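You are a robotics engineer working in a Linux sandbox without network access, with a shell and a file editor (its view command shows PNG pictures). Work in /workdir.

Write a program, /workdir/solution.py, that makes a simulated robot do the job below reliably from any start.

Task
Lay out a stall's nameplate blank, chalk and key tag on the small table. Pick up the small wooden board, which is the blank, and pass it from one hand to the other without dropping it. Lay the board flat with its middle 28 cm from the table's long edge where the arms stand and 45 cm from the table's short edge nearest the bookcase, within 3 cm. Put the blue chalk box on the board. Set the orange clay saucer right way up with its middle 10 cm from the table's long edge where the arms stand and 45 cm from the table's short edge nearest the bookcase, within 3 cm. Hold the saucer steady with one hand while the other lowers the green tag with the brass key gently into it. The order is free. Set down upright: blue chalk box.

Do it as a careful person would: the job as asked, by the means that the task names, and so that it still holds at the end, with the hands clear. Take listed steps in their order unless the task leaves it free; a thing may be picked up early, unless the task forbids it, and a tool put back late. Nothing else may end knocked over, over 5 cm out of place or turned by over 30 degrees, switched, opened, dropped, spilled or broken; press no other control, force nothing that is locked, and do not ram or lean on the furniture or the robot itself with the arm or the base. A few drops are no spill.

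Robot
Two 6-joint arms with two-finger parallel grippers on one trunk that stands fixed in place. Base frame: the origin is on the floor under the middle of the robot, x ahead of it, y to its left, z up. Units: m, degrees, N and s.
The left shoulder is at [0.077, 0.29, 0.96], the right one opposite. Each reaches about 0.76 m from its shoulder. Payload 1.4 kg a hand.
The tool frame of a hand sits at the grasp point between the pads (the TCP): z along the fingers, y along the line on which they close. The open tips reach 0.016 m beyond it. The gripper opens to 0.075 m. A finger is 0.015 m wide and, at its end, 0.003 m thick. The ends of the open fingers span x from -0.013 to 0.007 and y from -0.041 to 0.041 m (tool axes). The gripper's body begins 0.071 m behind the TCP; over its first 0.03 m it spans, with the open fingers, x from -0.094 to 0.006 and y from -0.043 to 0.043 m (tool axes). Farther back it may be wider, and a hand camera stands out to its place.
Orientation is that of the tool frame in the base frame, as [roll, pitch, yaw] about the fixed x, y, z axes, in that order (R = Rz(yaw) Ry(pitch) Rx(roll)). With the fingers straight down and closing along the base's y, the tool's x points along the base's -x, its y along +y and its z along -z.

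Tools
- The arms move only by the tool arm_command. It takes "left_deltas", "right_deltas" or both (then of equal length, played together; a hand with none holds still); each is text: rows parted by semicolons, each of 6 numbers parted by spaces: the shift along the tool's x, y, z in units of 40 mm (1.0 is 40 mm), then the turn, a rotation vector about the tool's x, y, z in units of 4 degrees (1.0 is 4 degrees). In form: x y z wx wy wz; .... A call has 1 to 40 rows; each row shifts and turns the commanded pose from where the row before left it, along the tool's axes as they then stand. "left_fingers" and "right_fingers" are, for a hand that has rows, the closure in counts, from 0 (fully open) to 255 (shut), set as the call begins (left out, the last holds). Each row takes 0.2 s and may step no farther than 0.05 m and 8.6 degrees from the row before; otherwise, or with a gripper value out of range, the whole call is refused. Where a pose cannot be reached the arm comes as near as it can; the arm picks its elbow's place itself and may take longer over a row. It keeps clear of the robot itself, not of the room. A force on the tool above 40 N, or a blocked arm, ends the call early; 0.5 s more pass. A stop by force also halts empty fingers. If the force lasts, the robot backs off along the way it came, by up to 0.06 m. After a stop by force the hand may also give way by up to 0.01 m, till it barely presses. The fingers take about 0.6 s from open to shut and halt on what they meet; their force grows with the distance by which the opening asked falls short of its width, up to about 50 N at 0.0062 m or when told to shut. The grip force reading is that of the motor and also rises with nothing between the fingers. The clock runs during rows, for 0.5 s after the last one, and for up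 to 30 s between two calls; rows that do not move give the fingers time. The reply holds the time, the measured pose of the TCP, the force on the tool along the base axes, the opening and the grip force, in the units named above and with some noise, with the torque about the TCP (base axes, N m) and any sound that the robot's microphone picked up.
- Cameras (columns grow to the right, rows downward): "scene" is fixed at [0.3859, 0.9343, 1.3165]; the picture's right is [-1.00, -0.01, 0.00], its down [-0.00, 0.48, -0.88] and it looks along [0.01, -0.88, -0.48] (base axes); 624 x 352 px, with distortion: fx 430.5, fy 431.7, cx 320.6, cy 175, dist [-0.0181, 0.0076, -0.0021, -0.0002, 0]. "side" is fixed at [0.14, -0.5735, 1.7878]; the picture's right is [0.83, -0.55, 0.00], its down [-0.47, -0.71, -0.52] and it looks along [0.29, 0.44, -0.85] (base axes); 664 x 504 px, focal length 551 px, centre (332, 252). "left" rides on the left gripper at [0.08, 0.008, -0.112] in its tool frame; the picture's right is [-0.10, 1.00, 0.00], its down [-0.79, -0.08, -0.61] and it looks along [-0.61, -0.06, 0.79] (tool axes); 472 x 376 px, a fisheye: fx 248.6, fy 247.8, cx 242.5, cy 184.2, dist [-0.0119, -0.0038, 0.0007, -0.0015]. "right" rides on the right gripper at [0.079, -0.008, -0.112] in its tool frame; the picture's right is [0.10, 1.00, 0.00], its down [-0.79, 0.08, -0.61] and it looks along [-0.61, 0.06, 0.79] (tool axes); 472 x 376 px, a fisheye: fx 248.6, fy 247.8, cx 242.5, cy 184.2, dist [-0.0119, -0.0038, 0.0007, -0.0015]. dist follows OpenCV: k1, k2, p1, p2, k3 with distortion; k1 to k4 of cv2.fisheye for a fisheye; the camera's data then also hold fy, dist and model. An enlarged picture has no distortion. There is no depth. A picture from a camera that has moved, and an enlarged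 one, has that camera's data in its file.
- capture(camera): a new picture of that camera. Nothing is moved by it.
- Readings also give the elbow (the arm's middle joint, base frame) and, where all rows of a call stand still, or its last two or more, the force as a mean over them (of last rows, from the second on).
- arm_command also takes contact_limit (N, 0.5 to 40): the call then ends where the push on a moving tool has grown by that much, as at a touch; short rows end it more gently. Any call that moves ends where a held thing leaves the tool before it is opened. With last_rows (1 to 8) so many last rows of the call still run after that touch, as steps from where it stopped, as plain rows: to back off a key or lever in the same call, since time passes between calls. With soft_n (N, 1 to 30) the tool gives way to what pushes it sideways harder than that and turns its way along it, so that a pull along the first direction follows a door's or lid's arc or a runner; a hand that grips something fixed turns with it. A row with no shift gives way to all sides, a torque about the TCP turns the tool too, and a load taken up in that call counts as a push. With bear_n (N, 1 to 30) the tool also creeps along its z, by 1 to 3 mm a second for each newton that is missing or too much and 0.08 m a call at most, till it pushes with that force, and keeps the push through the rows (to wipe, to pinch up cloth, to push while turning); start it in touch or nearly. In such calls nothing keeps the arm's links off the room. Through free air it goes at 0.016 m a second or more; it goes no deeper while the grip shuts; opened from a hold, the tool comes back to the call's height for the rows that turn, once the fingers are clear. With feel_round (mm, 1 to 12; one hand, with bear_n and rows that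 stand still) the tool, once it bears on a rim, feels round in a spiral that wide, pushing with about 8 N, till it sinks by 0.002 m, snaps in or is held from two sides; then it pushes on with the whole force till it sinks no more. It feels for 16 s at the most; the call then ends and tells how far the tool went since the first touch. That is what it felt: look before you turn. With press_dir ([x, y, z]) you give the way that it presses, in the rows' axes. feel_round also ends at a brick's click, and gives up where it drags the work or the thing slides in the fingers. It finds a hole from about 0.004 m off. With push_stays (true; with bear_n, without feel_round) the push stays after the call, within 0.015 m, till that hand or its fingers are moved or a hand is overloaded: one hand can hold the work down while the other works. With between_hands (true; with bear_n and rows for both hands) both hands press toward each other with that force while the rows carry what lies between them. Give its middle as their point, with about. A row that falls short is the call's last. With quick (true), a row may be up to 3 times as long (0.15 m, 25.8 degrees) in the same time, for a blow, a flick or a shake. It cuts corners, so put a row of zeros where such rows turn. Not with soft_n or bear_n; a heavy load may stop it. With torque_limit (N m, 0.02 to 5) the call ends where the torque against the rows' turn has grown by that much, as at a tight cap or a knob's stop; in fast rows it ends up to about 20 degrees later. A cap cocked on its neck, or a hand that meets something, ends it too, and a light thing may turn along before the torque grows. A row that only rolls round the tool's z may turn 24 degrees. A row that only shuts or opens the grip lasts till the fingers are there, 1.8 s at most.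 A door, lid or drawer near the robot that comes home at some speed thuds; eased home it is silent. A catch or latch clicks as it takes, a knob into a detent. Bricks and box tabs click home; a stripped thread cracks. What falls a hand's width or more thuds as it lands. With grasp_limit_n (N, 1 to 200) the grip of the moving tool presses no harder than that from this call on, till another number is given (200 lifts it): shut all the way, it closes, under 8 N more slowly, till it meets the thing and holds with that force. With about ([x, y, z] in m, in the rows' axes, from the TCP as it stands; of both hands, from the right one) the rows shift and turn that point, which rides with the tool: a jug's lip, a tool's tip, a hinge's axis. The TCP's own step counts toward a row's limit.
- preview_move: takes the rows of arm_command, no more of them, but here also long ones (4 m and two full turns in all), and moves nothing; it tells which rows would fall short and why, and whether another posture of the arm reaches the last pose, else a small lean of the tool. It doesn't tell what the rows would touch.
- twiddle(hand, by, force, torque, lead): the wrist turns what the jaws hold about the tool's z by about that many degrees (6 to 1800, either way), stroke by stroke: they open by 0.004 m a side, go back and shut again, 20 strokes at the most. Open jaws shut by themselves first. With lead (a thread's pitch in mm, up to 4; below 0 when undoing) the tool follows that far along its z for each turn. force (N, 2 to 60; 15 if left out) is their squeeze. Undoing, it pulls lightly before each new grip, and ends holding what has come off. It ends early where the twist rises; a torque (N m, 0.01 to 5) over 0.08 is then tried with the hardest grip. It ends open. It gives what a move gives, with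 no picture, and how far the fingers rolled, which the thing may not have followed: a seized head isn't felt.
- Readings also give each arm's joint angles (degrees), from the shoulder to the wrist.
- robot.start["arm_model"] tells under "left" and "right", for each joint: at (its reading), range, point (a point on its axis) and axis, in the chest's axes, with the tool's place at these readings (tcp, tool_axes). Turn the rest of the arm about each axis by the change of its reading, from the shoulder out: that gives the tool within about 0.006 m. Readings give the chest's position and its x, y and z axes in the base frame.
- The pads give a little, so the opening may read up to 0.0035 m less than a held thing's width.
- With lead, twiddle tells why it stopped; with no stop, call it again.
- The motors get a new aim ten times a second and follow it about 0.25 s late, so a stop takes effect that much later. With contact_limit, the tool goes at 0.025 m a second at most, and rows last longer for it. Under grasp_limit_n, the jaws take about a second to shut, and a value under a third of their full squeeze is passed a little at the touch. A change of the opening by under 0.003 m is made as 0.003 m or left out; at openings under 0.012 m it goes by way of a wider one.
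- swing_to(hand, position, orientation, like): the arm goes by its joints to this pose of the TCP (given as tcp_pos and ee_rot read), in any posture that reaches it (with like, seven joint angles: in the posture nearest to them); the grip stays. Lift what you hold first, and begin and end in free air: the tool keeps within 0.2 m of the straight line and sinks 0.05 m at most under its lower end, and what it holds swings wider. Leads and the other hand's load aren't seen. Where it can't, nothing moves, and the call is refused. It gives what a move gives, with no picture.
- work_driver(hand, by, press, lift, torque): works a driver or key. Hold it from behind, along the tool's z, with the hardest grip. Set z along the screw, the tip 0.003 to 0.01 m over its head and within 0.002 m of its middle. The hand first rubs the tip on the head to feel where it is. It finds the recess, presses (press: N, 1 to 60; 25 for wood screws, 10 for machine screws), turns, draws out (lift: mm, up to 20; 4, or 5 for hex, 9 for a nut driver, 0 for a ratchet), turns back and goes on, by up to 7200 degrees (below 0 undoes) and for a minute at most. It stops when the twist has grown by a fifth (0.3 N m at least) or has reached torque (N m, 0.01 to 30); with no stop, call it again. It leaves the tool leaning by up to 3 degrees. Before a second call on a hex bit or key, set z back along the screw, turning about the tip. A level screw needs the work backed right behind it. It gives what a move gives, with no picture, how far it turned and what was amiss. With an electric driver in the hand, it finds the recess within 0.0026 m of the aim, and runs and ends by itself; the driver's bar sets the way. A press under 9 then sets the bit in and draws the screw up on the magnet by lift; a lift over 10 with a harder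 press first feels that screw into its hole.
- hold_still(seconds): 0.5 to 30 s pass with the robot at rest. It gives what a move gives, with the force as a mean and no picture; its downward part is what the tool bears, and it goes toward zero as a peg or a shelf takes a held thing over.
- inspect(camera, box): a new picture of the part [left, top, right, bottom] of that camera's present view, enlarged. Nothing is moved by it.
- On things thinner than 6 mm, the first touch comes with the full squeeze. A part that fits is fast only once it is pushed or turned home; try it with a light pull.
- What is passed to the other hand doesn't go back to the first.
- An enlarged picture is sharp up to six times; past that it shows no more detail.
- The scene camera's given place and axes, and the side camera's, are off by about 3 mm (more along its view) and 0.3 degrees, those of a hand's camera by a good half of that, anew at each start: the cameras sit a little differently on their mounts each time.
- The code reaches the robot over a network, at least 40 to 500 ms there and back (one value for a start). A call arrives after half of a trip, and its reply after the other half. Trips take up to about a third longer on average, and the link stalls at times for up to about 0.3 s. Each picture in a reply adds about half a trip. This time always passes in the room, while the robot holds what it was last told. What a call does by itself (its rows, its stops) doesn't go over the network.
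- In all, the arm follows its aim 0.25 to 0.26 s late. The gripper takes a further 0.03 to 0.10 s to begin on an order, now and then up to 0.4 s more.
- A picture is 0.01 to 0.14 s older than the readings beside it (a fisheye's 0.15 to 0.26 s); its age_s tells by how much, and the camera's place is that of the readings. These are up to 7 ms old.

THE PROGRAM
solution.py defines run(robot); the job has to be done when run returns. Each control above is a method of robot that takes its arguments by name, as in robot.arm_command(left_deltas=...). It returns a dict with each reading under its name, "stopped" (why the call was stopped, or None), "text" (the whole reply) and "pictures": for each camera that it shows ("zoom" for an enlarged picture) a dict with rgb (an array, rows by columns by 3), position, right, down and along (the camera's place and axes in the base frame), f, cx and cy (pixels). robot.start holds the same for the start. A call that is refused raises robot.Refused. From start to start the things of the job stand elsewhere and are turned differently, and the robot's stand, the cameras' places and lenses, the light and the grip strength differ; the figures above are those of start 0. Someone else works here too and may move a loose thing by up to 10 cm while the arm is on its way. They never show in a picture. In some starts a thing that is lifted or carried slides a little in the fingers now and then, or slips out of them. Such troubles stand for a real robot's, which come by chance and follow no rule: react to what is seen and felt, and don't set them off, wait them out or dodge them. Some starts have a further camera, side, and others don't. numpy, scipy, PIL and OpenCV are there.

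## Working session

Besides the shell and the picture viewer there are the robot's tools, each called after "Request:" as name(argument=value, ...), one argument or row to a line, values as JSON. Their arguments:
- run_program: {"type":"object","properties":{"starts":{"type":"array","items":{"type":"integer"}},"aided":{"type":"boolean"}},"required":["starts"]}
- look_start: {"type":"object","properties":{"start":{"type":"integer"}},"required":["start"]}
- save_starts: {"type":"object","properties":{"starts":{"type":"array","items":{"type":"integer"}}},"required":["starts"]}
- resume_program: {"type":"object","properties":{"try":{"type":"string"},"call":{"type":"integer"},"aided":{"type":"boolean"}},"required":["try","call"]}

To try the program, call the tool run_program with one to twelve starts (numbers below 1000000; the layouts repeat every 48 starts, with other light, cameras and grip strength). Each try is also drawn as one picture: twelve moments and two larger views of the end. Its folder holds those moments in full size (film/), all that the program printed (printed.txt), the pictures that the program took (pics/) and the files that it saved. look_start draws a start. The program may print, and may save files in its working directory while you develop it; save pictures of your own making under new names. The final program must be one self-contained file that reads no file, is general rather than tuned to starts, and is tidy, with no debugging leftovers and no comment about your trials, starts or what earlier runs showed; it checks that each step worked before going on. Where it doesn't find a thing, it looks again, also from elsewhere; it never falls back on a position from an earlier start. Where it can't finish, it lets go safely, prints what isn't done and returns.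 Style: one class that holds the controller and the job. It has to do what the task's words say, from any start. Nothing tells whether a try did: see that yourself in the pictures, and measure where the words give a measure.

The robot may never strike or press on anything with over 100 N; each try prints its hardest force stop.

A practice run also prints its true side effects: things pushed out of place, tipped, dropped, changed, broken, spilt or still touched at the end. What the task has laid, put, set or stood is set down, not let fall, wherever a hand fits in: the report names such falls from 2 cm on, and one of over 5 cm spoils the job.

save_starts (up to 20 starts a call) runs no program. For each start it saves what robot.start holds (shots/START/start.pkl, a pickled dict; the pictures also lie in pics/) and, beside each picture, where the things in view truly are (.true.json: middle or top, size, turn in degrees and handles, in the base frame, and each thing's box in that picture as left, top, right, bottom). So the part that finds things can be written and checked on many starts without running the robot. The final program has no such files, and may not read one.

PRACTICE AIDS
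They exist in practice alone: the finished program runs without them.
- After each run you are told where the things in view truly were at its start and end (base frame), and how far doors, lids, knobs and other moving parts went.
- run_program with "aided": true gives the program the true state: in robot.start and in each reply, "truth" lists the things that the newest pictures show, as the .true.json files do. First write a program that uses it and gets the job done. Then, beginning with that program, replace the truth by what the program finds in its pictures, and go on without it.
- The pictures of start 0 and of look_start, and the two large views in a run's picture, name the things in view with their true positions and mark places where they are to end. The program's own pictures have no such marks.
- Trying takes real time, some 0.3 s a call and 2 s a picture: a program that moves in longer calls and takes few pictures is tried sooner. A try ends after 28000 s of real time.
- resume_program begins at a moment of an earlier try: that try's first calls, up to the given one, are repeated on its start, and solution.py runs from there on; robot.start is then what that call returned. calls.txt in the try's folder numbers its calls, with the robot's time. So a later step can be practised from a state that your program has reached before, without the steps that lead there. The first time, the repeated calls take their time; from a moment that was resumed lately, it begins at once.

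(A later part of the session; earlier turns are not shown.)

```bash
cd /workdir; cat src/d_sense.py
```

```text
class StallRobot:
    """Finds the things, keeps both arms calibrated against the table, plans the moves and does the job."""

    JAWS = {"board": 0.06, "chalk": 0.048, "saucer": 0.028, "tag": 0.068}
    LAYING_JAWS = 0.04
    HOVER = {"board": 0.035, "chalk": 0.04, "saucer": 0.035, "tag": 0.095}
    SQUEEZE = {"board": 50, "chalk": 20, "saucer": 35, "tag": 22}
    THICKNESS = {"board": (0.005, 0.018), "chalk": (0.017, 0.04), "saucer": (0.0012, 0.014), "tag": (0.033, 0.054)}
    WEIGHT = {"board": 1.9, "chalk": 0.8, "saucer": 1.5, "tag": 0.3}
    STIFFNESS = np.array([80, 80, 80, 10, 10, 10])
    DEAD_BAND = np.array([0.17, 0.7, 0.35, 0.4, 0.33, 0.3]) * DEG
    REST = {"left": np.array([15, -13, 106, 73, 0, 28]) * DEG, "right": np.array([-15, -13, 106, 73, 0, -28]) * DEG}
    PLAY = 0.45 * DEG
    STANDOFF = shift(z=-0.06)

    def __init__(self, robot):
        self.robot = robot
        self.reading = robot.start
        self.fixed = [name for name in robot.start["pictures"] if name not in HANDS]
        self.cameras = {name: camera_pose(robot.start["pictures"][name]) for name in self.fixed}
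        self.mount = {h: inverse(self.read_tool(h)) @ camera_pose(robot.start["pictures"][h]) for h in HANDS}
        self.wood = {}
        self.things = {}
        self.held = {}
        self.handle_ways = np.arange(24) * 15 * DEG
        self.aim = {h: self.joints(h) for h in HANDS}
        self.lean = {h: np.zeros(6) for h in HANDS}
        self.trim = {h: np.zeros(6) for h in HANDS}
        self.seen_at = dict(self.aim)
        self.bias = {h: np.zeros(27) for h in HANDS}
        self.doubt = {h: self.first_doubt(h) for h in HANDS}
        self.random = np.random.default_rng(0)
        self.latest = None
        self.adrift = set()
        self.receiver = None
        self.tag_lowered = False

    # ---- Where the hands truly are ----

    def read_tool(self, hand):
        axes = Rotation.from_euler("xyz", self.reading[hand + "_ee_rot"], degrees=True).as_matrix()
        return frame(axes, self.reading[hand + "_tcp_pos"])

    def joints(self, hand):
        return arm_joints(hand, self.read_tool(hand))

    def width(self, hand):
        return self.reading[hand + "_width"]

    def nearness(self, hand, joints):
        return np.exp(-0.5 * (norm(joints - self.seen_at[hand]) / (45 * DEG)) ** 2)

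    def joint_error(self, hand, joints, bias):
        """True less read joint angles: an offset, a slope, sag under weight, and play near the last picture."""
        _, shoulder, elbow, pitch, _, _ = np.moveaxis(joints, -1, 0)
        lever = np.zeros_like(joints)
        lever[..., 3] = 0.11 * np.sin(shoulder + elbow + pitch)
        lever[..., 2] = lever[..., 3] + FOREARM * (np.sin(shoulder + elbow - FOREARM_KINK) - 1)
        lever[..., 1] = lever[..., 2] + UPPER_ARM * np.sin(shoulder) - 0.08
        offset, slope, sag, play = bias[:24].reshape(4, 6)
        away = joints - np.array([0, 20, 90, 70, 0, 0]) * DEG
        return offset + slope * away + sag * lever + play * self.nearness(hand, joints)[..., None]

    def true_frames(self, hand, joints, bias=None):
        bias = self.bias[hand] if bias is None else bias
        return [shift(*bias[24:]) @ f for f in arm_frames(hand, joints + self.joint_error(hand, joints, bias))]

    def tool(self, hand):
        return self.true_frames(hand, self.joints(hand))[3]

    def joints_for(self, hand, tools):
        """The joint readings at which the tool truly has these poses, and the degrees left to a limit."""
        true = arm_joints(hand, shift(*-self.bias[hand][24:]) @ tools)
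        joints = true - self.joint_error(hand, true - self.bias[hand][:6], self.bias[hand])
        stretch = np.minimum(true[..., 2], joints[..., 2]) / DEG - 28
        return joints, np.minimum(joint_slack(joints), stretch)

    def sensitivity(self, hand):
        joints, tool = self.joints(hand), self.tool(hand)
        return np.array([between(tool, self.true_frames(hand, joints, self.bias[hand] + step)[3])
                         for step in 1e-5 * np.eye(27)]).T / 1e-5

    def first_doubt(self, hand):
        """Covariance of an arm's errors before any picture: degrees in the joints, millimetres at the tips."""
        doubt = np.diag(np.r_[np.repeat([2.5 * DEG, 0.4 * DEG, 3.5 * DEG, self.PLAY], 6), 0.004, 0.004, 0.002] ** 2)
        tips = self.sensitivity(hand)[:3]
        return doubt - doubt @ tips.T @ np.linalg.solve(tips @ doubt @ tips.T + 0.007 ** 2 * np.eye(3), tips @ doubt)

    # ---- The room ----

    def pose(self, kind):
        for hand, (name, in_tool) in self.held.items():
            if name == kind:
                return self.tool(hand) @ in_tool
        if kind not in self.things:
            raise RuntimeError(f"the {kind} is not to be seen")
        return self.things[kind]

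    def holder(self, kind):
        return next((hand for hand, (name, _) in self.held.items() if name == kind), None)

    def goal(self, kind):
        """The table's frame has x away from the arms' edge; 45 cm along is its middle from either short edge."""
        depth, height = {"board": (0.28, BOARD[2]), "saucer": (0.10, SAUCER_HEIGHT)}[kind]
        return self.things["table"] @ shift(depth - TABLE[0] / 2, 0.45 - TABLE[1] / 2, height / 2)

    def shapes(self, kind, pose):
        if kind == "mug":
            handles = [(shift(*pose[:3, 3]) @ turn(2, way) @ shift(0.056, 0, 0.005), np.array([0.022, 0.008, 0.036]))
                       for way in self.handle_ways]
            return [(pose, np.array([MUG_RADIUS, MUG_HEIGHT / 2]))] + handles
        if kind == "tag":
            return [(pose, TAG / 2), (pose @ shift(0.056, -0.006, -0.005), np.array([0.03, 0.022, 0.002]))]
        half = {"board": BOARD / 2, "chalk": CHALK / 2, "saucer": np.array([SAUCER_RIM, SAUCER_HEIGHT / 2])}
        return [(pose, half[kind])]

    def solids(self, skip=()):
        """The arms' stand and post, the wall, the bookcase, and the things that are not skipped."""
        table = self.things["table"]
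        solids = [(shift(0.04, 0, 0.847), np.array([0.123, 0.45, 0.03])), (shift(-0.03, 0, 1.3), np.array([0.04, 0.45])),
                  (table @ shift(0.82), np.array([0.5, 2, 2])), (table @ shift(0.15, -1.1), np.array([0.19, 0.5, 1]))]
        solids += [(shift(*ARM_BASE[hand]), np.array([0.055, 0.08])) for hand in HANDS]
        for kind in self.things:
            if kind != "table" and kind not in skip:
                solids += self.shapes(kind, self.pose(kind))
        return solids

    def balls(self, hand, joints=None, opening=None):
        """An arm as balls: 14 of the links, then 28 of the fingers, the gripper's body, and 4 of the camera."""
        frames = self.true_frames(hand, self.joints(hand) if joints is None else joints)
        parts = link_balls() + (hand_balls(self.width(hand) if opening is None else opening),)
        return np.concatenate([carry_balls(pose, part) for pose, part in zip(frames, parts)], -2)

    # ---- Seeing ----

    def develop(self, camera, picture):
        view = dict(picture, camera=camera, maps=colour_maps(picture, self.wood[camera]))
        view["soft"] = cv2.split(19 * np.sqrt(cv2.GaussianBlur(picture["rgb"].astype(np.float32), (0, 0), 0.7) + 6))
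        view["pose"] = self.tool(camera) @ self.mount[camera] if camera in HANDS else self.cameras[camera]
        view["arms"] = np.vstack([self.balls(h)[:-4 if h == camera else None] + [0, 0, 0, 0.005] for h in HANDS])
        return view

    def close_ups(self, point, radius):
        """Enlarged pictures about a point from those fixed cameras that have it in view."""
        views = []
        for camera in self.fixed:
            lens = self.robot.start["pictures"][camera]
            local = apply(inverse(self.cameras[camera]), point[None])[0]
            size, middle = np.array(lens["rgb"].shape[1::-1]), pixels(lens, local)
            half = size * np.clip(radius * lens["f"] / norm(local) / size[1], 1 / 12, 0.5)
            if (middle > 0).all() and (middle < size).all():
                middle = np.clip(middle, half, size - half)
                reply = self.robot.inspect(camera=camera, box=[int(v) for v in np.r_[middle - half, middle + half]])
                views.append(self.develop(camera, reply["pictures"]["zoom"]))
        return views

    def cover(self, view, kind):
        """A test for points (in the camera's frame) that the robot or another thing hides."""
        solids = self.solids((kind, "tag") + (("saucer", "board") if kind in ("tag", "chalk") else ()))
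        solids = [solid for solid in solids if solid[1].max() < 1]
        if kind in ("tag", "chalk") and "board" in self.things and self.pose("board")[2, 3] > TABLE_Z + 0.03:
            solids += self.shapes("board", self.pose("board"))
        return lambda points: hidden(apply(view["pose"], points), view["pose"][:3, 3], view["arms"], solids)

    @staticmethod
    def probe(view, layer, points):
        return sample(view["maps"][layer], pixels(view, apply(inverse(view["pose"]), points)))

    def find_table(self, pictures):
        """Find the table in all cameras and align the fixed ones with it."""
        cell = 0.01
        xs, ys = np.arange(-0.3, 1.3, cell), np.arange(-1.1, 1.1, cell)
        plane = np.stack(grid(xs, ys, [TABLE_Z]), -1)
        ahead = plane[(plane[:, 0] > 0.2) & (norm(plane[:, :2]) < 0.9)][::5]
        self.wood = {name: wood_tint(picture, ahead) for name, picture in pictures.items()}
        views = [self.develop(name, picture) for name, picture in pictures.items()]
        votes = sum(np.nan_to_num(self.probe(v, "table", plane) - 0.3) * (1 if v["camera"] in self.fixed else 0.3)
                    for v in views).reshape(len(xs), -1).astype(np.float32)
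        around = np.stack(grid(np.arange(-60, 61) * cell, np.arange(-60, 61) * cell, [0]), -1)
        best = (-np.inf, None)
        for yaw in np.arange(-80, 81, 2) * DEG:
            inside = (np.abs(apply(turn(2, -yaw), around)[:, :2]) < TABLE[:2] / 2 + 1e-4).all(1)
            score = cv2.filter2D(votes, -1, inside.reshape(121, 121) / inside.sum(), borderType=cv2.BORDER_CONSTANT)
            if score.max() > best[0]:
                best = (score.max(), shift(*plane[score.argmax()]) @ turn(2, yaw))
        table = self.things["table"] = best[1]
        sightings, spread = [], [0.05, 0.05, 1e-4, 1e-4, 1e-4, 0.1]
        for view in views:
            pivot = self.tool(view["camera"]) if view["camera"] in HANDS else view["pose"]
            sightings.append((view, "table", lambda x, at=len(spread), pivot=pivot, back=inverse(view["pose"]) @ pivot:
                              back @ inverse(nudged(pivot, x[at:at + 6])) @ nudged(table, x[:6]),
                              self.cover(view, "table")))
            spread += [0.005] * 3 + [3 * DEG] * 3 if view["camera"] in HANDS else [0.003] * 3 + [0.25 * DEG] * 3
        x, _, shares = fit_outlines(sightings, np.diag(np.square(spread)), (34, 24, 14, 8, 5, 4))
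        if shares[:, 1].max() < 0.25:
            return False
        self.things["table"] = nudged(table, x[:6])
        for view, step in zip(views, x[6:].reshape(-1, 6)):
            if view["camera"] in self.fixed:
                self.cameras[view["camera"]] = nudged(view["pose"], step)
        top = apply(self.things["table"], np.stack(grid(np.linspace(-.3, .3, 30), np.linspace(-.44, .44, 44), [0]), -1))
        self.wood = {name: wood_tint(picture, top) for name, picture in pictures.items()}
        return True

    def ground(self, kind, point):
        """Height of what would carry a small thing at this point."""
        for name, rise in (("saucer", SAUCER_FLOOR), ("board", BOARD[2])):
            if name != kind and name in self.things and kind != "mug" and self.pose(name)[2, 3] < TABLE_Z + 0.025:
                solid = self.shapes(name, self.pose(name))[0]
                if solid_distance(np.r_[point[:2], solid[0][2, 3]], solid) < 0:
                    return TABLE_Z + rise
        return TABLE_Z

    def filled(self, kind, pose, views):
        """The share of a thing's inside that shows its colour, or that of what belongs on it."""
        inner = apply(pose, np.vstack([body_points(kind) * s for s in (0.2, 0.45, 0.7)]))
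        layers = {"saucer": ("saucer", "tag"), "board": ("board", "chalk")}.get(kind, (kind,))
        fill = np.concatenate([sum(self.probe(view, layer, inner) for layer in layers)
                               [~self.cover(view, kind)(apply(inverse(view["pose"]), inner))] for view in views])
        return np.nansum(np.minimum(fill, 1)) / max(np.isfinite(fill).sum(), 1)

    def match(self, kind, guess, views, loose=False):
        """Fit a thing to the views from a guess: its pose, and how well that explains them (0 to 1)."""
        sightings = [(v, kind, lambda x, back=inverse(v["pose"]): back @ nudged(guess, x[:6]), self.cover(v, kind))
                     for v in views]
        scale = max(v["f"] / norm(guess[:3, 3] - v["pose"][:3, 3]) for v in views)
        reaches = [int(np.clip(scale * r, 4, 40)) for r in (0.025, 0.018, 0.012, 0.007, 0.004, 0.003)]
        spin = 1e-4 if kind in ("saucer", "mug") else 0.6
        slack = 0.005 if kind == "mug" else 0.03
        spread = [slack, slack] + ([0.02, 0.3, 0.3] if loose else [1e-4] * 3) + [spin]
        x, _, shares = fit_outlines(sightings, np.diag(np.square(spread)), reaches)
        pose = nudged(guess, x)
        return pose, shares[:, 1].sum() / max(shares[:, 0].sum(), 0.5) * ramp(self.filled(kind, pose, views), 0.1, 0.8)

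    def stances(self, kind):
        """The ways a thing may rest: its pose over the point that carries it."""
        if kind == "board":
            return [shift(z=MUG_HEIGHT + BOARD[2] / 2), shift(z=BOARD[2] / 2)]
        return [shift(z={"chalk": CHALK[2], "saucer": SAUCER_HEIGHT, "tag": TAG[2], "mug": MUG_HEIGHT}[kind] / 2)]

    def search(self, kind, views):
        """Look for a thing all over the table: its best pose and how well that matches."""
        cell = 0.005
        xs, ys = np.arange(-0.34, 0.32, cell), np.arange(-0.47, 0.47, cell)
        plane = apply(self.things["table"], np.stack(grid(xs, ys, [0]), -1))
        size = np.ptp(body_points(kind), axis=0)[:2]
        yaws = [0] if kind in ("saucer", "mug") else heading(self.things["table"]) + np.arange(4) * np.pi / 4
        best = (None, 0.0)
        for stance in self.stances(kind):
            layer = "blue" if kind == "chalk" else kind
            votes = sum(np.nan_to_num(self.probe(v, layer, plane + stance[:3, 3])) for v in views)
            if kind == "chalk":
                votes = votes + 0.2 * np.fmin.reduce([self.probe(v, kind, plane + stance[:3, 3]) for v in views])
            votes = ndimage.gaussian_filter(np.nan_to_num(votes).reshape(len(xs), -1), size.mean() / 4 / cell,
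                                            mode="constant").ravel()
            for _ in range(3):
                peak = plane[votes.argmax()]
                if votes.max() < 0.08 or best[1] > 0.7:
                    break
                votes[norm(plane - peak) < size.max() * 0.7] = 0
                base = shift(peak[0], peak[1], TABLE_Z if kind == "board" else self.ground(kind, peak))
                best = max([best] + [self.match(kind, base @ turn(2, yaw) @ stance, views) for yaw in yaws],
                           key=lambda found: found[1])
        return best

    def key_side(self, pose, views):
        """Above zero if the tag's green lug, ring and key are at the pose's +x end."""
        lug = np.stack(grid([0.0275, 0.029, 0.0305], np.linspace(-0.006, 0.006, 7), [-0.002]), -1)
        ring = np.stack(grid(np.linspace(0.036, 0.08, 23), np.linspace(-0.02, 0.02, 21), [-0.005]), -1)
        total = 0.0
        for view in views:
            span = view["f"] / norm(pose[:3, 3] - view["pose"][:3, 3])
            light = tints(view["rgb"])[..., 2]
            view["maps"]["detail"] = np.abs(cv2.GaussianBlur(light, (0, 0), max(0.0005 * span, 0.3))
                                            - cv2.GaussianBlur(light, (0, 0), max(0.002 * span, 1.2)))
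            for sign, end in ((1, pose), (-1, pose @ turn(2, np.pi))):
                for layer, points, gain in (("tag", lug, 1), ("detail", ring, 12)):
                    points = apply(end, points)
                    clear = ~self.cover(view, "tag")(apply(inverse(view["pose"]), points))
                    total += sign * gain * np.mean(np.nan_to_num(self.probe(view, layer, points)) * clear)
        return total

    def carve_handle(self, views):
        """Rule out the ways in which the mug's handle can't point, since the table shows there."""
        bow = np.stack(grid([0.069], np.linspace(-0.012, 0.012, 9), [0.008]), -1)
        points = apply(shift(*self.things["mug"][:3, 3]) @ turn(2, self.handle_ways), bow)
        free = np.any([(self.probe(view, "table", points) > 0.6).all(1) for view in views], 0)
        if not free.all():
            self.handle_ways = self.handle_ways[~free]

    def locate(self, kind, views):
        """Bring a thing's pose up to date; it is forgotten only if its place is in sight and it isn't there."""
        old = self.things.get(kind)
        if old is None and kind == "mug" and "board" in self.things:
            old = shift(*self.things["board"][:2, 3], TABLE_Z + MUG_HEIGHT / 2)
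        pose, score = (None, 0.0) if old is None else self.match(kind, old, views)
        if score < 0.65 and kind != "mug":
            pose, score = max((pose, score), self.search(kind, views), key=lambda found: found[1])
        if score < 0.4:
            if kind == "mug" and old is not None:
                self.things[kind] = old
            elif old is not None and any(self.in_sight(view, kind, old) > 0.6 for view in views):
                del self.things[kind]
            return
        if kind == "tag" and (old is None or norm(between(old, pose)[:3]) > 0.008):
            near = self.close_ups(pose[:3, 3], 0.08) + [view for view in views if view["camera"] in HANDS]
            pose, _ = max((self.match(kind, pose @ turn(2, yaw), near) for yaw in np.arange(3) * np.pi / 3),
                          key=lambda found: found[1])
            pose = pose if self.key_side(pose, near) > 0 else pose @ turn(2, np.pi)
        elif kind == "tag" or (kind == "mug" and kind in self.things and norm(between(old, pose)[:3]) < 0.012):
            pose = old
        self.things[kind] = pose

    def in_sight(self, view, kind, pose):
        points = apply(pose, body_points(kind))
        clear = ~self.cover(view, kind)(apply(inverse(view["pose"]), points))
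        return np.mean(clear & np.isfinite(self.probe(view, kind, points)))

    def survey(self, pictures=None):
        """Find all loose things anew, with the fixed cameras and those of the free hands."""
        views = []
        for camera in self.fixed + [hand for hand in HANDS if hand not in self.held]:
            picture = (pictures or self.robot.capture(camera=camera)["pictures"])[camera]
            if camera in HANDS:
                self.look(camera, picture=picture)
            views.append(self.develop(camera, picture))
        for kind in ("board", "mug", "saucer", "chalk", "tag"):
            if not self.holder(kind):
                self.locate(kind, views)
        if "mug" in self.things:
            self.carve_handle(views)
        return views

    def leeway(self, hand, kind, target):
        """How far a thing may lie from where it is believed: in tool axes if this hand holds it, else base axes."""
        if kind == "table":
            return [5e-4, 5e-4, 1e-4, 1e-4, 1e-4, 1e-3]
        if self.holder(kind) == hand:
            return [0.005, 0.002, 0.005, 0.05, 0.06 if kind == "board" else 0.15, 0.15 if kind == "tag" else 0.05]
        if self.holder(kind):
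            return [0.005, 0.005, 0.005, 0.04, 0.04, 0.05]
        slack = 0.003 if kind != target else 0.005 if kind == "board" else 0.012
        spin = {"saucer": 1e-4, "board": 0.04, "tag": 0.2, "chalk": 0.2 if kind == target else 0.04}[kind]
        return [slack, slack, 5e-4, 1e-4, 1e-4, spin]

    def look(self, hand, target=None, picture=None):
        """Fit the hand's true pose and the things to a picture of its camera; tells if the target is there.

        A hand's camera sees the board edge on, so for the board the fixed cameras join in.
        """
        joints = self.joints(hand)
        keep = np.ones(27)
        keep[18:24] = 0.9 * self.nearness(hand, joints)
        self.bias[hand][18:24] *= self.nearness(hand, joints)
        self.doubt[hand] = self.doubt[hand] * np.outer(keep, keep) + np.diag((1 - keep ** 2) * self.PLAY ** 2)
        self.seen_at[hand] = joints
        view = self.latest = self.develop(hand, picture or self.robot.capture(camera=hand)["pictures"][hand])
        tool, slopes = self.tool(hand), self.sensitivity(hand)
        before = slopes @ self.doubt[hand] @ slopes.T
        poses = {kind: self.pose(kind) for kind in self.things if kind != "mug"}
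        kinds = [k for k in poses if k in ("table", target) or self.in_sight(view, k, poses[k]) > 0.2]
        afar = self.close_ups(poses["board"][:3, 3], 0.15) if target == "board" else []
        back = inverse(self.mount[hand])

        def in_tool(kind, x):
            step = x[6 * kinds.index(kind) + 6 + 3 * len(afar):][:6]
            if self.holder(kind) == hand:
                return nudged(np.eye(4), step) @ self.held[hand][1]
            return inverse(nudged(tool, x[:6])) @ nudged(poses[kind], step)

        def from_afar(index, x):
            camera = nudged(afar[index]["pose"], np.r_[x[6 + 3 * index:][:3], 0, 0, 0])
            return inverse(camera) @ nudged(tool, x[:6]) @ in_tool(target, x)

        for last in (False, True):
            slack = np.concatenate([[0.003] * 3 * len(afar)] + [self.leeway(hand, k, target) for k in kinds])
            sightings = [(view, k, lambda x, k=k: back @ in_tool(k, x), self.cover(view, k)) for k in kinds]
            sightings += [(v, target, functools.partial(from_afar, i), self.cover(v, target))
                          for i, v in enumerate(afar) if target in kinds]
            x, after, shares = fit_outlines(sightings, linalg.block_diag(before, np.diag(slack ** 2)), (34, 24, 14, 8, 5, 5))
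            totals = [shares[[sighting[1] == k for sighting in sightings]].sum(0) for k in kinds]
            found = [k for k, (seen, good) in zip(kinds, totals) if good > max(0.4 * seen, 0.1) or k == "table"]
            if last or found == kinds:
                break
            kinds = found
        if x[:6] @ np.linalg.solve(before, x[:6]) < 50:
            gain = self.doubt[hand] @ slopes.T @ np.linalg.inv(before)
            self.bias[hand] += gain @ x[:6]
            self.doubt[hand] -= gain @ (before - after[:6, :6]) @ gain.T
        view["pose"] = self.tool(hand) @ self.mount[hand]
        if target in found:
            self.things[target] = self.tool(hand) @ in_tool(target, x)
            holder = self.holder(target)
            if holder:
                self.held[holder] = (target, inverse(self.tool(holder)) @ self.things[target])
        return target in found
```

```bash
cd /workdir; cat src/e_move.py
```

```text
    # ---- Judging poses ----

    def clearance(self, hand, joints, opening, load=None, skip=(), other=None):
        """Room around an arm and its load (kind, pose in the tool). Fingers and load may come down to the table."""
        balls = self.balls(hand, joints, opening)
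        height = balls[..., 2] - balls[..., 3] - TABLE_Z
        gap = np.minimum(np.delete(height, np.s_[14:36], -1).min(-1) * 1.5 + 0.004, height.min(-1) * 10 + 0.05)
        gap = np.minimum(gap, ball_gap(balls[..., 14:, :], balls[..., :9, :]) + 0.01)
        if load:
            balls = np.concatenate([balls, carry_balls(self.true_frames(hand, joints)[3] @ load[1],
                                                       thing_balls(load[0]))], -2)
            skip = tuple(skip) + (load[0],)
        gap = np.minimum(gap, ball_gap(balls, self.balls(OTHER[hand]) if other is None else other) - 0.008)
        for solid in self.solids(skip):
            gap = np.minimum(gap, (solid_distance(balls[..., 5:, :3], solid) - balls[..., 5:, 3]).min(-1))
        return gap

    def reach_cost(self, hand, tools):
        slack = self.joints_for(hand, tools)[1]
        return np.where(slack > 2, 1.5 * ramp(slack, 18, 2) ** 2, np.inf)

    def cost(self, hand, tools, opening, load=None, skip=(), other=None, start=0.0):
        """Add to start how awkward tool poses are: infinite if out of reach or in collision."""
        cost = start + self.reach_cost(hand, tools)
        fit = np.isfinite(cost)
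        if fit.any():
            load = load and (load[0], np.broadcast_to(load[1], tools.shape)[fit])
            gap = self.clearance(hand, self.joints_for(hand, tools[fit])[0], opening, load, skip, other)
            cost[fit] += np.where(gap > 0.002, 1.5 * ramp(gap, 0.03, 0.002) ** 2, np.inf)
        return cost

    # ---- Moving ----

    def send(self, hand, aims, **options):
        """Command the arm through the joint aims, a row each; tells whether it ran to the end."""
        for first in range(0, len(aims), 40):
            part = aims[first:first + 40]
            poses = arm_frames(hand, np.vstack([self.aim[hand], part]))[3]
            steps = inverse(poses[:-1]) @ poses[1:]
            rows = np.c_[steps[:, :3, 3] / 0.04, Rotation.from_matrix(steps[:, :3, :3]).as_rotvec() / (4 * DEG)]
            options[hand + "_deltas"] = "; ".join(" ".join(f"{value:.5f}" for value in row) for row in rows)
            self.reading = self.robot.arm_command(**options)
            self.aim[hand] = part[-1]
            if self.reading["stopped"]:
                self.aim[hand], self.lean[hand], self.trim[hand] = self.joints(hand), np.zeros(6), np.zeros(6)
                return False
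        return True

    def sag(self, hand, joints):
        """How far the joints give under what the hand holds."""
        if hand not in self.held:
            return np.zeros(6)
        kind, in_tool = self.held[hand]
        heights = (arm_frames(hand, joints + 1e-4 * np.eye(7, 6))[3] @ in_tool)[:, 2, 3]
        return self.WEIGHT[kind] * (heights[:6] - heights[6]) / 1e-4 / self.STIFFNESS

    def follow(self, hand, path, speed):
        """Run along joint waypoints with a soft start and end, leading each joint by its friction and sag."""
        path = np.vstack([self.joints(hand), path])
        tools = arm_frames(hand, path)[3]
        spin = Rotation.from_matrix((inverse(tools[:-1]) @ tools[1:])[:, :3, :3]).magnitude()
        spin = np.maximum(spin, np.abs(np.diff(path, axis=0)).max(1)) / (np.clip(40 * speed, 2.5, 6.5) * DEG)
        length = np.r_[0, np.cumsum(np.maximum(norm(np.diff(tools[:, :3, 3], axis=0)) / (0.2 * speed), spin) + 1e-9)]
        count = np.arange(int(length[-1]) + 3) + 0.5
        pace = np.cumsum(np.minimum(np.minimum(count, count[::-1]) / 2, 1))
        strain = self.aim[hand] - path[0] - self.DEAD_BAND * self.lean[hand]
        aims, last = [], path[0]
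        for at, blend in zip(pace / pace[-1] * length[-1], ramp(count, -0.5, 2.5)):
            joints = np.array([np.interp(at, length, column) for column in path.T])
            self.lean[hand] = np.clip(self.lean[hand] + np.clip((joints - last) / (0.2 * DEG), -1, 1), -1, 1)
            lead = (1 - blend) * strain + blend * (self.sag(hand, joints) + self.trim[hand])
            aims.append(joints + self.DEAD_BAND * self.lean[hand] + lead)
            last = joints
        arrived = self.send(hand, np.array(aims))
        self.check_holds()
        if not arrived:
            raise RuntimeError(f"the {hand} arm was stopped: {self.reading['stopped']}")

    def settle(self, hand, pose, tolerance=0.002):
        """Work off what the soft joints have left of a move; where the fingertips bear on something, ease off."""
        target = np.clip(self.joints_for(hand, pose)[0], JOINT_LOW, JOINT_HIGH)
        for last in (False, False, False, True):
            miss = between(self.read_tool(hand), arm_frames(hand, target)[3])
            if self.reading[hand + "_force"][2] > 11:
                self.send(hand, np.linspace(self.aim[hand], self.joints(hand), 4)[1:3])
                self.trim[hand] = np.zeros(6)
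                return
            if last or (norm(miss[:3]) < tolerance and norm(miss[3:]) < 1.5 * DEG):
                return
            error = np.clip(target - self.joints(hand), -1.5 * DEG, 1.5 * DEG)
            lean = np.where(np.abs(error) > 0.1 * DEG, np.sign(error), self.lean[hand])
            step = 0.9 * error + 0.6 * self.DEAD_BAND * (lean - self.lean[hand])
            extra = self.aim[hand] + step - target - self.DEAD_BAND * lean - self.sag(hand, target)
            self.lean[hand], self.trim[hand] = lean, np.clip(extra / 2, -DEG, DEG)
            self.send(hand, self.aim[hand] + np.outer([0.5, 1], step))
            self.check_holds()

    def slide(self, hand, pose, speed=0.06):
        """Move the tool straight to a pose nearby."""
        start = self.tool(hand)
        line = np.array([nudged(start, between(start, pose) * part) for part in np.linspace(0.125, 1, 8)])
        joints = self.joints_for(hand, line)[0]
        if joint_slack(joints).min() < -6:
            raise RuntimeError(f"a short move is out of the {hand} arm's reach")
        self.follow(hand, np.clip(joints, JOINT_LOW, JOINT_HIGH), speed)

    def route(self, hand, goal):
        """A clear joint path to the goal: direct, or by way of raised or random postures."""
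        start, load = self.joints(hand), self.held.get(hand)

        def raised(joints, rise):
            lifted = arm_joints(hand, shift(z=rise) @ arm_frames(hand, joints)[3])
            return np.clip(lifted, JOINT_LOW + [0, 0, 0.15, 0.03, 0, 0], JOINT_HIGH - [0, 0, 0, 0.03, 0, 0])

        def room(path):
            gap = self.clearance(hand, path, self.width(hand), load)
            tools = self.true_frames(hand, path)[3]
            low = carry_balls(tools @ load[1], thing_balls(load[0])) if load else carry_balls(tools, hand_balls(OPEN))
            return np.minimum(gap, (low[..., 2] - low[..., 3]).min(-1) - TABLE_Z + 0.005), tools

        ends, (first, final) = room(np.array([start, goal]))
        rises = (0, 0.04, 0.09, 0.16)
        vias = [(raised(start, a), raised(goal, b)) for a, b in itertools.product(rises, rises)]
        for _ in range(260):
            parts, up = np.sort(self.random.uniform(-0.3, 1.3, (2, 6)).clip(0, 1), 0), self.random.uniform(0, 0.22, 2)
            scatter = self.random.normal(0, self.random.uniform(0, 0.3), (2, 6))
            vias.append([raised(start + (goal - start) * p + s, rise) for p, s, rise in zip(parts, scatter, up)])
        best = (np.inf, None, np.inf)
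        for tried, via in enumerate(vias):
            if tried in (1, 16, 70) and best[2] < 0.002:
                break
            stops = [start, *via, goal]
            path = np.vstack([np.linspace(a, b, int(np.abs(b - a) @ [30, 30, 22, 14, 12, 8] / 1.5) + 2)
                              for a, b in zip(stops, stops[1:])])
            path[1:-1] = ndimage.uniform_filter1d(path, 3, axis=0)[1:-1]
            gap, tools = room(path)
            need = np.minimum(0.03, np.minimum(*[end - 0.002 + 0.2 * norm(tools[:, :3, 3] - pose[:3, 3])
                                                 for end, pose in zip(ends, (first, final))]))
            lack = max(np.max(need - gap), 0)
            effort = np.abs(np.diff(path, axis=0)).max(1).sum() + 4 * norm(np.diff(tools[:, :3, 3], axis=0)).sum()
            if effort + 400 * lack < best[0]:
                best = (effort + 400 * lack, path, lack)
        if best[2] > 0.018:
            raise RuntimeError(f"no clear way for the {hand} arm")
        return best[1]

    def travel(self, hand, goal):
        """Go through free air to a tool pose or to joint angles."""
        if goal.shape == (4, 4):
            goal = self.joints_for(hand, goal)[0]
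        if joint_slack(goal) < -6:
            raise RuntimeError(f"a pose is out of the {hand} arm's reach")
        if np.abs(goal - self.joints(hand)).max() > 1.5 * DEG:
            self.trim[hand] = self.trim[hand] * 0.6
            self.follow(hand, self.route(hand, np.clip(goal, JOINT_LOW, JOINT_HIGH))[1:], 0.12 if hand in self.held else 0.19)

    def rest(self, *hands):
        for hand in hands:
            self.travel(hand, self.REST[hand])

    def jaws(self, hand, opening, rows=2, **options):
        """Set the opening; a stop on force halts the fingers, so they are then told again."""
        options[hand + "_fingers"] = int(round(255 * (1 - min(opening, OPEN) / OPEN)))
        if not any(self.send(hand, np.tile(self.aim[hand], (rows, 1)), **options) for _ in range(3)):
            raise RuntimeError(f"the {hand} fingers are blocked")

    def grips_something(self, hand, kind):
        least, most = self.THICKNESS[kind]
        return least < self.width(hand) < most

    def check_holds(self):
        for hand, (kind, _) in list(self.held.items()):
            if not self.grips_something(hand, kind):
                del self.held[hand], self.things[kind]
                raise RuntimeError(f"the {kind} slipped out of the {hand} hand")

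    def close_on(self, hand, kind, grip, force):
        """Bring the fingers round a thing, guided by the hand's camera, and close them on it."""
        planned = self.pose(kind)
        self.jaws(hand, self.JAWS[kind], rows=1)
        self.travel(hand, planned @ grip @ self.STANDOFF)
        for standoff in (self.STANDOFF, shift(z=-0.036), np.eye(4)):
            if standoff is not self.STANDOFF:
                self.slide(hand, self.pose(kind) @ grip @ standoff)
                self.settle(hand, self.pose(kind) @ grip @ standoff, 0.003)
            seen = self.look(hand, kind)
            change = between(planned, self.pose(kind))
            if not seen or norm(change[:3]) > 0.025 or norm(change[3:]) > 20 * DEG:
                raise RuntimeError(f"the {kind} is not where it was")
        self.settle(hand, self.pose(kind) @ grip)
        self.jaws(hand, 0, rows=6, grasp_limit_n=force)
        if not self.grips_something(hand, kind):
            raise RuntimeError(f"the {hand} hand did not get hold of the {kind}")

    def pick_up(self, hand, kind, grip):
        self.close_on(hand, kind, grip, self.SQUEEZE[kind])
        self.held[hand] = (kind, inverse(grip))
        self.slide(hand, shift(z=self.HOVER[kind]) @ self.tool(hand))
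        self.look(hand, kind)

    def let_go(self, hand, opening):
        """Open the fingers and draw them back along their length."""
        if hand in self.held:
            kind = self.held[hand][0]
            self.things[kind] = self.pose(kind)
            del self.held[hand]
        self.jaws(hand, opening, rows=3)
        self.trim[hand] = np.zeros(6)
        self.slide(hand, self.tool(hand) @ self.STANDOFF)

    def set_down(self, hand, target):
        """Carry the held thing over a target pose, lower it till it stands, and let go."""
        kind = self.held[hand][0]
        self.travel(hand, shift(z=self.HOVER[kind]) @ target @ inverse(self.held[hand][1]))
        self.look(hand, kind)
        tool = target @ inverse(self.held[hand][1])
        self.slide(hand, shift(z=0.01) @ tool)
        self.settle(hand, shift(z=0.01) @ tool, 0.002)
        self.slide(hand, shift(z=-0.004) @ tool, 0.02)
        self.let_go(hand, self.width(hand) + 0.022)
```

```bash
cd /workdir; cat src/f_job.py
```

```text
    # ---- Planning ----

    def room_at(self, kind, poses, skip=()):
        """Distance from a thing at each of the poses to the other things."""
        balls = carry_balls(poses, thing_balls(kind))
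        return np.min([(solid_distance(balls[..., :3], solid) - balls[..., 3]).min(-1)
                       for solid in self.solids((kind, *skip))], 0)

    def take_cost(self, hand, kind, tools, skip=(), other=None, start=0.0):
        """Cost of approaching, gripping and lifting with the tool at these poses."""
        cost = start + self.reach_cost(hand, shift(z=self.HOVER[kind]) @ tools) / 3
        cost = self.cost(hand, tools @ self.STANDOFF, self.JAWS[kind], None, (kind, *skip), other, 2 * cost) / 2
        return self.cost(hand, tools, self.JAWS[kind], None, (kind, *skip), other, cost)

    def plan_carry(self, kind, targets, penalty=0.0, hands=HANDS, skip=(), other=None):
        """The cheapest (cost, hand, source pose, grip, target) that brings a thing to one of the targets."""
        best = (np.inf,)
        holder = self.holder(kind)
        sources = self.pose(kind) @ turn(2, np.arange(24 if kind == "saucer" else 1) * 15 * DEG)
        ways, start = (inverse(self.held[holder][1])[None], np.zeros(1)) if holder else grips(kind)
        for hand in [holder] if holder else hands:
            partner = self.balls(OTHER[hand], self.REST[OTHER[hand]]) if other is None else other
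            take = start[None] if holder else self.take_cost(hand, kind, sources[:, None] @ ways, skip, partner, start)
            cost = self.take_cost(hand, kind, targets[:, None] @ ways, skip, partner,
                                  take.min(0) + np.reshape(penalty, (-1, 1)))
            target, way = np.unravel_index(cost.argmin(), cost.shape)
            if cost.min() < best[0]:
                best = (cost.min(), hand, sources[take[:, way].argmin()], ways[way], targets[target])
        return best

    def laying(self, flat, grip):
        """Tool poses that lay the board: far edge on the table, near edge on the lowered finger, finger drawn out."""
        way = np.arctan2(grip[1, 2], grip[0, 2])
        edge = int(round(way / (np.pi / 2)))
        hinge = turn(2, edge * np.pi / 2) @ shift(BOARD[edge % 2] / 2, 0, -BOARD[2] / 2)
        local = inverse(hinge) @ grip
        touch = hinge @ turn(1, np.arcsin(0.05 / max(0.071 - local[0, 3], 0.12))) @ local
        tip = (grip @ shift(-0.003, 0, 0.013))[:3, 3]
        up = np.sign(grip[2, 1])
        under = shift(tip[0], tip[1], 0.001 - BOARD[2] / 2) @ turn(2, way)
        ramped = (turn(1, 26 * DEG) @ frame(TOOL_AT_ZERO) @ turn(2, up * np.pi / 2)
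                  @ shift(0.003, up * (self.LAYING_JAWS / 2 + 0.003), -0.016))
        return flat @ touch, flat @ under @ ramped, flat @ under @ shift(-0.045, 0, 0.003) @ ramped

    def laying_costs(self, hand, ways, skip):
        """The board's possible poses at its goal, and the cost of laying it so from each grip."""
        yaws = np.arange(24) * 15 * DEG
        flats = self.goal("board") @ turn(2, yaws)
        balls = carry_balls(flats, thing_balls("board"))
        beside = (solid_distance(balls[..., :3], self.shapes("saucer", self.goal("saucer"))[0]) - balls[..., 3]).min(-1)
        room = self.room_at("board", flats, skip)
        cost = np.where(room > 0.004, 3 * ramp(room, 0.025, 0.004) ** 2 + 1.5 * ramp(beside, 0.05, 0.0) ** 2, np.inf)
        cost = cost + 0.6 * np.abs(np.sin(2 * yaws)) ** 0.5
        touch, under, out = np.moveaxis([self.laying(flats, grip) for grip in ways], 1, 0)
        partner = self.balls(OTHER[hand], self.REST[OTHER[hand]])
        cost = 2 * cost + self.reach_cost(hand, shift(z=0.04) @ touch) / 2 + self.reach_cost(hand, out) / 2
        for tools, opening in ((touch, BOARD[2]), (under, self.LAYING_JAWS), (out, self.LAYING_JAWS)):
            cost = self.cost(hand, tools, opening, None, ("board", *skip), partner, cost)
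        return flats, cost / 2

    def plan_pass(self, skip=()):
        """The cheapest (cost, giver, giver's grip, board's pose at the pass, receiver's grip)."""
        ways, awkward = grips("board")
        x, y, z, yaw = grid([0.38, 0.44, 0.5, 0.56], np.arange(-3, 4) * 0.06, [0.9, 0.96], np.arange(18) * 20 * DEG)
        meetings = shift(x, y, z) @ turn(2, yaw)
        detour = 2 * norm(meetings[:, :3, 3] - self.goal("board")[:3, 3])
        holder, best = self.holder("board"), (np.inf,)
        for giver in [holder] if holder else HANDS:
            taker = OTHER[giver]
            if holder:
                firsts, first_cost = inverse(self.held[holder][1])[None], np.zeros(1)
            else:
                firsts = ways
                first_cost = self.take_cost(giver, "board", self.pose("board") @ ways, skip,
                                            self.balls(taker, self.REST[taker]), awkward)
            if first_cost.min() > best[0] or np.isinf(first_cost.min()):
                continue
            second_cost = awkward + self.laying_costs(taker, ways, skip)[1].min(1)
            ones, twos = np.argsort(first_cost)[:14], np.argsort(second_cost)[:60]
            give = first_cost[ones, None] + self.reach_cost(giver, meetings @ firsts[ones, None]) + detour
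            tools = meetings @ ways[twos, None]
            take = second_cost[twos, None] + self.reach_cost(taker, tools) + self.reach_cost(taker, tools @ self.STANDOFF)
            apart = ball_gap(carry_balls(firsts[ones, None], hand_balls(OPEN)), carry_balls(ways[twos], hand_balls(OPEN)))
            total = give[:, None] + take + np.where(apart > 0.03, 2 * ramp(apart, 0.06, 0.03), np.inf)[..., None]
            for pair in np.argsort(total.min(-1), axis=None)[:40]:
                i, j = np.unravel_index(pair, apart.shape)
                if total[i, j].min() >= best[0]:
                    break
                spots = np.argsort(total[i, j])[:6]
                first, second = meetings[spots] @ firsts[ones[i]], meetings[spots] @ ways[twos[j]]
                giving, taking = self.joints_for(giver, first)[0], self.joints_for(taker, second)[0]
                gap = np.minimum(self.clearance(giver, giving, OPEN, None, ("board",), self.balls(taker, taking, OPEN)),
                                 self.clearance(taker, taking, OPEN, None, ("board",), self.balls(giver, giving, OPEN)))
                cost = total[i, j, spots] + np.where(gap > 0.01, 2 * ramp(gap, 0.035, 0.01), np.inf)
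                if cost.min() < best[0]:
                    best = (cost.min(), giver, firsts[ones[i]], meetings[spots[cost.argmin()]], ways[twos[j]])
        return best

    def plan_tag(self, skip=()):
        """The cheapest (cost, hand, tag's grip, tag's target, saucer's pose, steadying grip)."""
        turned = self.pose("saucer") @ turn(2, np.arange(24) * 15 * DEG)
        targets = turned @ shift(-0.016, 0, SAUCER_FLOOR + (TAG[2] - SAUCER_HEIGHT) / 2)
        ways, awkward = grips("saucer")
        best = (np.inf,)
        for hand in [self.holder("tag")] if self.holder("tag") else HANDS:
            helper = OTHER[hand]
            alone = self.plan_carry("tag", targets, hands=[hand], skip=("saucer", *skip))[0]
            tools = turned[:, None] @ ways
            steady = self.take_cost(helper, "saucer", tools, skip, self.balls(hand, self.REST[hand]), awkward)
            for index in np.argsort(steady, axis=None)[:40]:
                i, j = np.unravel_index(index, steady.shape)
                if steady[i, j] + alone >= best[0] - 0.3:
                    break
                arm = self.balls(helper, self.joints_for(helper, tools[i, j])[0], 0.005)
                plan = self.plan_carry("tag", targets, steady[i, j], [hand], ("saucer", *skip), arm)
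                if plan[0] < best[0]:
                    best = (plan[0], hand, plan[3], plan[4], turned[i], ways[j])
        return best

    # ---- The job ----

    def carry(self, kind, plan):
        """Carry out a plan of plan_carry."""
        if np.isinf(plan[0]):
            raise RuntimeError(f"found no way to move the {kind}")
        _, hand, source, grip, target = plan
        self.rest(OTHER[hand])
        if not self.holder(kind):
            self.things[kind] = source
            self.pick_up(hand, kind, grip)
        self.set_down(hand, target)

    def parking(self, kind):
        """A plan that takes a thing to a free spot away from the goals and from the board."""
        x, y, yaw = grid(np.arange(-0.23, 0.2, 0.05), np.arange(-0.37, 0.38, 0.053), np.arange(8) * np.pi / 4)
        spots = self.things["table"] @ shift(x, y) @ turn(2, yaw) @ self.stances(kind)[0]
        busy = [self.goal("board"), self.goal("saucer"), self.things.get("board", self.goal("board"))]
        away = np.min([norm(spots[:, :2, 3] - pose[:2, 3]) for pose in busy], 0)
        room = self.room_at(kind, spots)
        return self.plan_carry(kind, spots, np.where((room > 0.03) & (away > 0.19),
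                                                     6 * ramp(away, 0.32, 0.19) + 2 * ramp(room, 0.08, 0.03), np.inf))

    def unhindered(self, planner, loose):
        """The planner's best plan, after putting aside a loose thing if that makes it much safer."""
        plan = planner(())
        loose = [kind for kind in loose if kind in self.things and not self.held]
        if plan[0] < 6 or not loose or plan[0] < planner(tuple(loose))[0] + 4:
            return plan
        near = min(loose, key=lambda kind: (planner((kind,))[0], norm(between(self.goal("board"), self.pose(kind))[:2])))
        self.carry(near, self.parking(near))
        return None

    def pass_board(self):
        """Take the board off its stand and pass it to the other hand."""
        if not self.holder("board"):
            plan = self.unhindered(self.plan_pass, ("chalk", "saucer", "tag"))
            if plan is None:
                return
            if np.isinf(plan[0]):
                raise RuntimeError("found no way to take and pass the board")
            self.rest(OTHER[plan[1]])
            self.pick_up(plan[1], "board", plan[2])
        plan = self.plan_pass()
        if np.isinf(plan[0]):
            raise RuntimeError("found no way to pass the board")
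        _, giver, first, meeting, second = plan
        taker = OTHER[giver]
        self.travel(giver, meeting @ first)
        self.look(giver, "board")
        self.close_on(taker, "board", second, self.SQUEEZE["board"])
        self.held = {taker: ("board", inverse(second))}
        self.receiver = taker
        self.let_go(giver, self.JAWS["board"])
        self.rest(giver)

    def lay_board(self):
        hand = self.holder("board")
        self.look(hand, "board")
        flats, cost = self.laying_costs(hand, inverse(self.held[hand][1])[None], ())
        if np.isinf(cost.min()):
            raise RuntimeError("found no way to lay the board down")
        flat = flats[cost.argmin()]
        self.travel(hand, shift(z=0.04) @ self.laying(flat, inverse(self.held[hand][1]))[0])
        self.look(hand, "board")
        touch, under, out = self.laying(flat, inverse(self.held[hand][1]))
        self.slide(hand, shift(z=0.008) @ touch)
        self.settle(hand, shift(z=0.008) @ touch, 0.002)
        self.slide(hand, shift(z=-0.002) @ touch, 0.02)
        del self.held[hand]
        self.things["board"] = flat
        self.jaws(hand, self.LAYING_JAWS)
        self.trim[hand] = np.zeros(6)
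        self.slide(hand, under, 0.03)
        self.slide(hand, out, 0.04)
        self.slide(hand, shift(z=0.04) @ out)

    def plan_chalk(self, skip):
        x, y, yaw = grid([-0.03, 0, 0.03], [-0.02, 0, 0.02], np.arange(24) * 15 * DEG)
        local = shift(x, y, (BOARD[2] + CHALK[2]) / 2) @ turn(2, yaw)
        margin = (BOARD[:2] / 2 - np.abs(apply(local, body_points("chalk"))[..., :2])).min((1, 2))
        penalty = np.where(margin > 0, 1.5 * ramp(margin, 0.035, 0) ** 2 + 8 * np.hypot(x, y), np.inf)
        return self.plan_carry("chalk", self.pose("board") @ local, penalty, skip=("board", *skip))

    def plan_saucer(self, skip):
        targets = self.goal("saucer") @ turn(2, np.arange(24) * 15 * DEG)
        return self.plan_carry("saucer", targets, np.where(self.room_at("saucer", targets, skip) > 0.002, 0, np.inf),
                               skip=skip)

    def place_chalk(self):
        plan = self.unhindered(self.plan_chalk, ("tag", "saucer"))
        if plan:
            self.carry("chalk", plan)

    def place_saucer(self):
        plan = self.unhindered(self.plan_saucer, ("tag", "chalk"))
        if plan:
            self.carry("saucer", plan)

    def place_tag(self):
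        """One hand pinches the saucer's rim while the other lays the key, then the tag, into it."""
        plan = self.plan_tag()
        if np.isinf(plan[0]):
            raise RuntimeError("found no way to bring the tag into the saucer")
        _, hand, grip, target, self.things["saucer"], steady = plan
        helper = OTHER[hand]
        in_saucer = inverse(self.things["saucer"]) @ target
        self.rest(hand)
        self.close_on(helper, "saucer", steady, 12)
        self.pick_up(hand, "tag", grip)
        self.travel(hand, target @ shift(0.004, 0, self.HOVER["tag"]) @ inverse(self.held[hand][1]))
        self.look(hand, "tag")
        self.look(hand, "saucer", self.latest)
        target, grip = self.things["saucer"] @ in_saucer, inverse(self.held[hand][1])
        self.slide(hand, target @ shift(0.014, 0, 0.056) @ grip, 0.04)
        self.slide(hand, target @ shift(0.0, 0, 0.028) @ grip, 0.03)
        self.settle(hand, target @ shift(0.0, 0, 0.028) @ grip, 0.002)
        self.slide(hand, target @ shift(z=-0.002) @ grip, 0.02)
        self.let_go(hand, self.width(hand) + 0.014)
        self.tag_lowered = True
        self.rest(hand)
        self.let_go(helper, self.JAWS["saucer"])

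    def undone(self):
        """The parts of the job that the latest pictures do not show as done, each with the step that does it."""
        def offset(kind, origin):
            if origin is None or kind not in self.things or self.holder(kind):
                return np.full(3, np.inf)
            return np.abs((inverse(origin) @ self.things[kind])[:3, 3])

        checks = [
            (self.receiver is not None, "the board is not passed from hand to hand", self.pass_board),
            (norm(offset("board", self.goal("board"))) < 0.02, "the board is not in its place", self.lay_board),
            ((offset("chalk", self.things.get("board")) < [0.07, 0.04, 0.03]).all(),
             "the chalk box does not stand on the board", self.place_chalk),
            (norm(offset("saucer", self.goal("saucer"))) < 0.02, "the saucer is not in its place", self.place_saucer),
            (self.tag_lowered and norm(offset("tag", self.things.get("saucer"))) < 0.04,
             "the tag is not in the saucer", self.place_tag),
        ]
        return [(words, step) for done, words, step in checks if not done]

    def recover(self):
        """After a setback: free the empty hands and bring them out of the way."""
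        for hand in sorted(HANDS, key=lambda hand: -self.tool(hand)[2, 3]):
            if hand not in self.held:
                if np.abs(self.joints(hand) - self.REST[hand]).max() > 5 * DEG:
                    self.let_go(hand, max(self.width(hand), 0.028))
                self.rest(hand)

    def work(self):
        pictures = self.robot.start["pictures"]
        if not self.find_table(pictures):
            print("Not done: the table was not found.")
            return
        self.survey(pictures)
        for _ in range(10):
            if not self.undone():
                break
            try:
                self.undone()[0][1]()
                self.rest(*[hand for hand in HANDS if hand not in self.held])
            except RuntimeError as setback:
                print("Setback:", setback)
                self.recover()
            self.survey()
        for words, _ in self.undone():
            print("Not done:", words)


def run(robot):
    StallRobot(robot).work()
```

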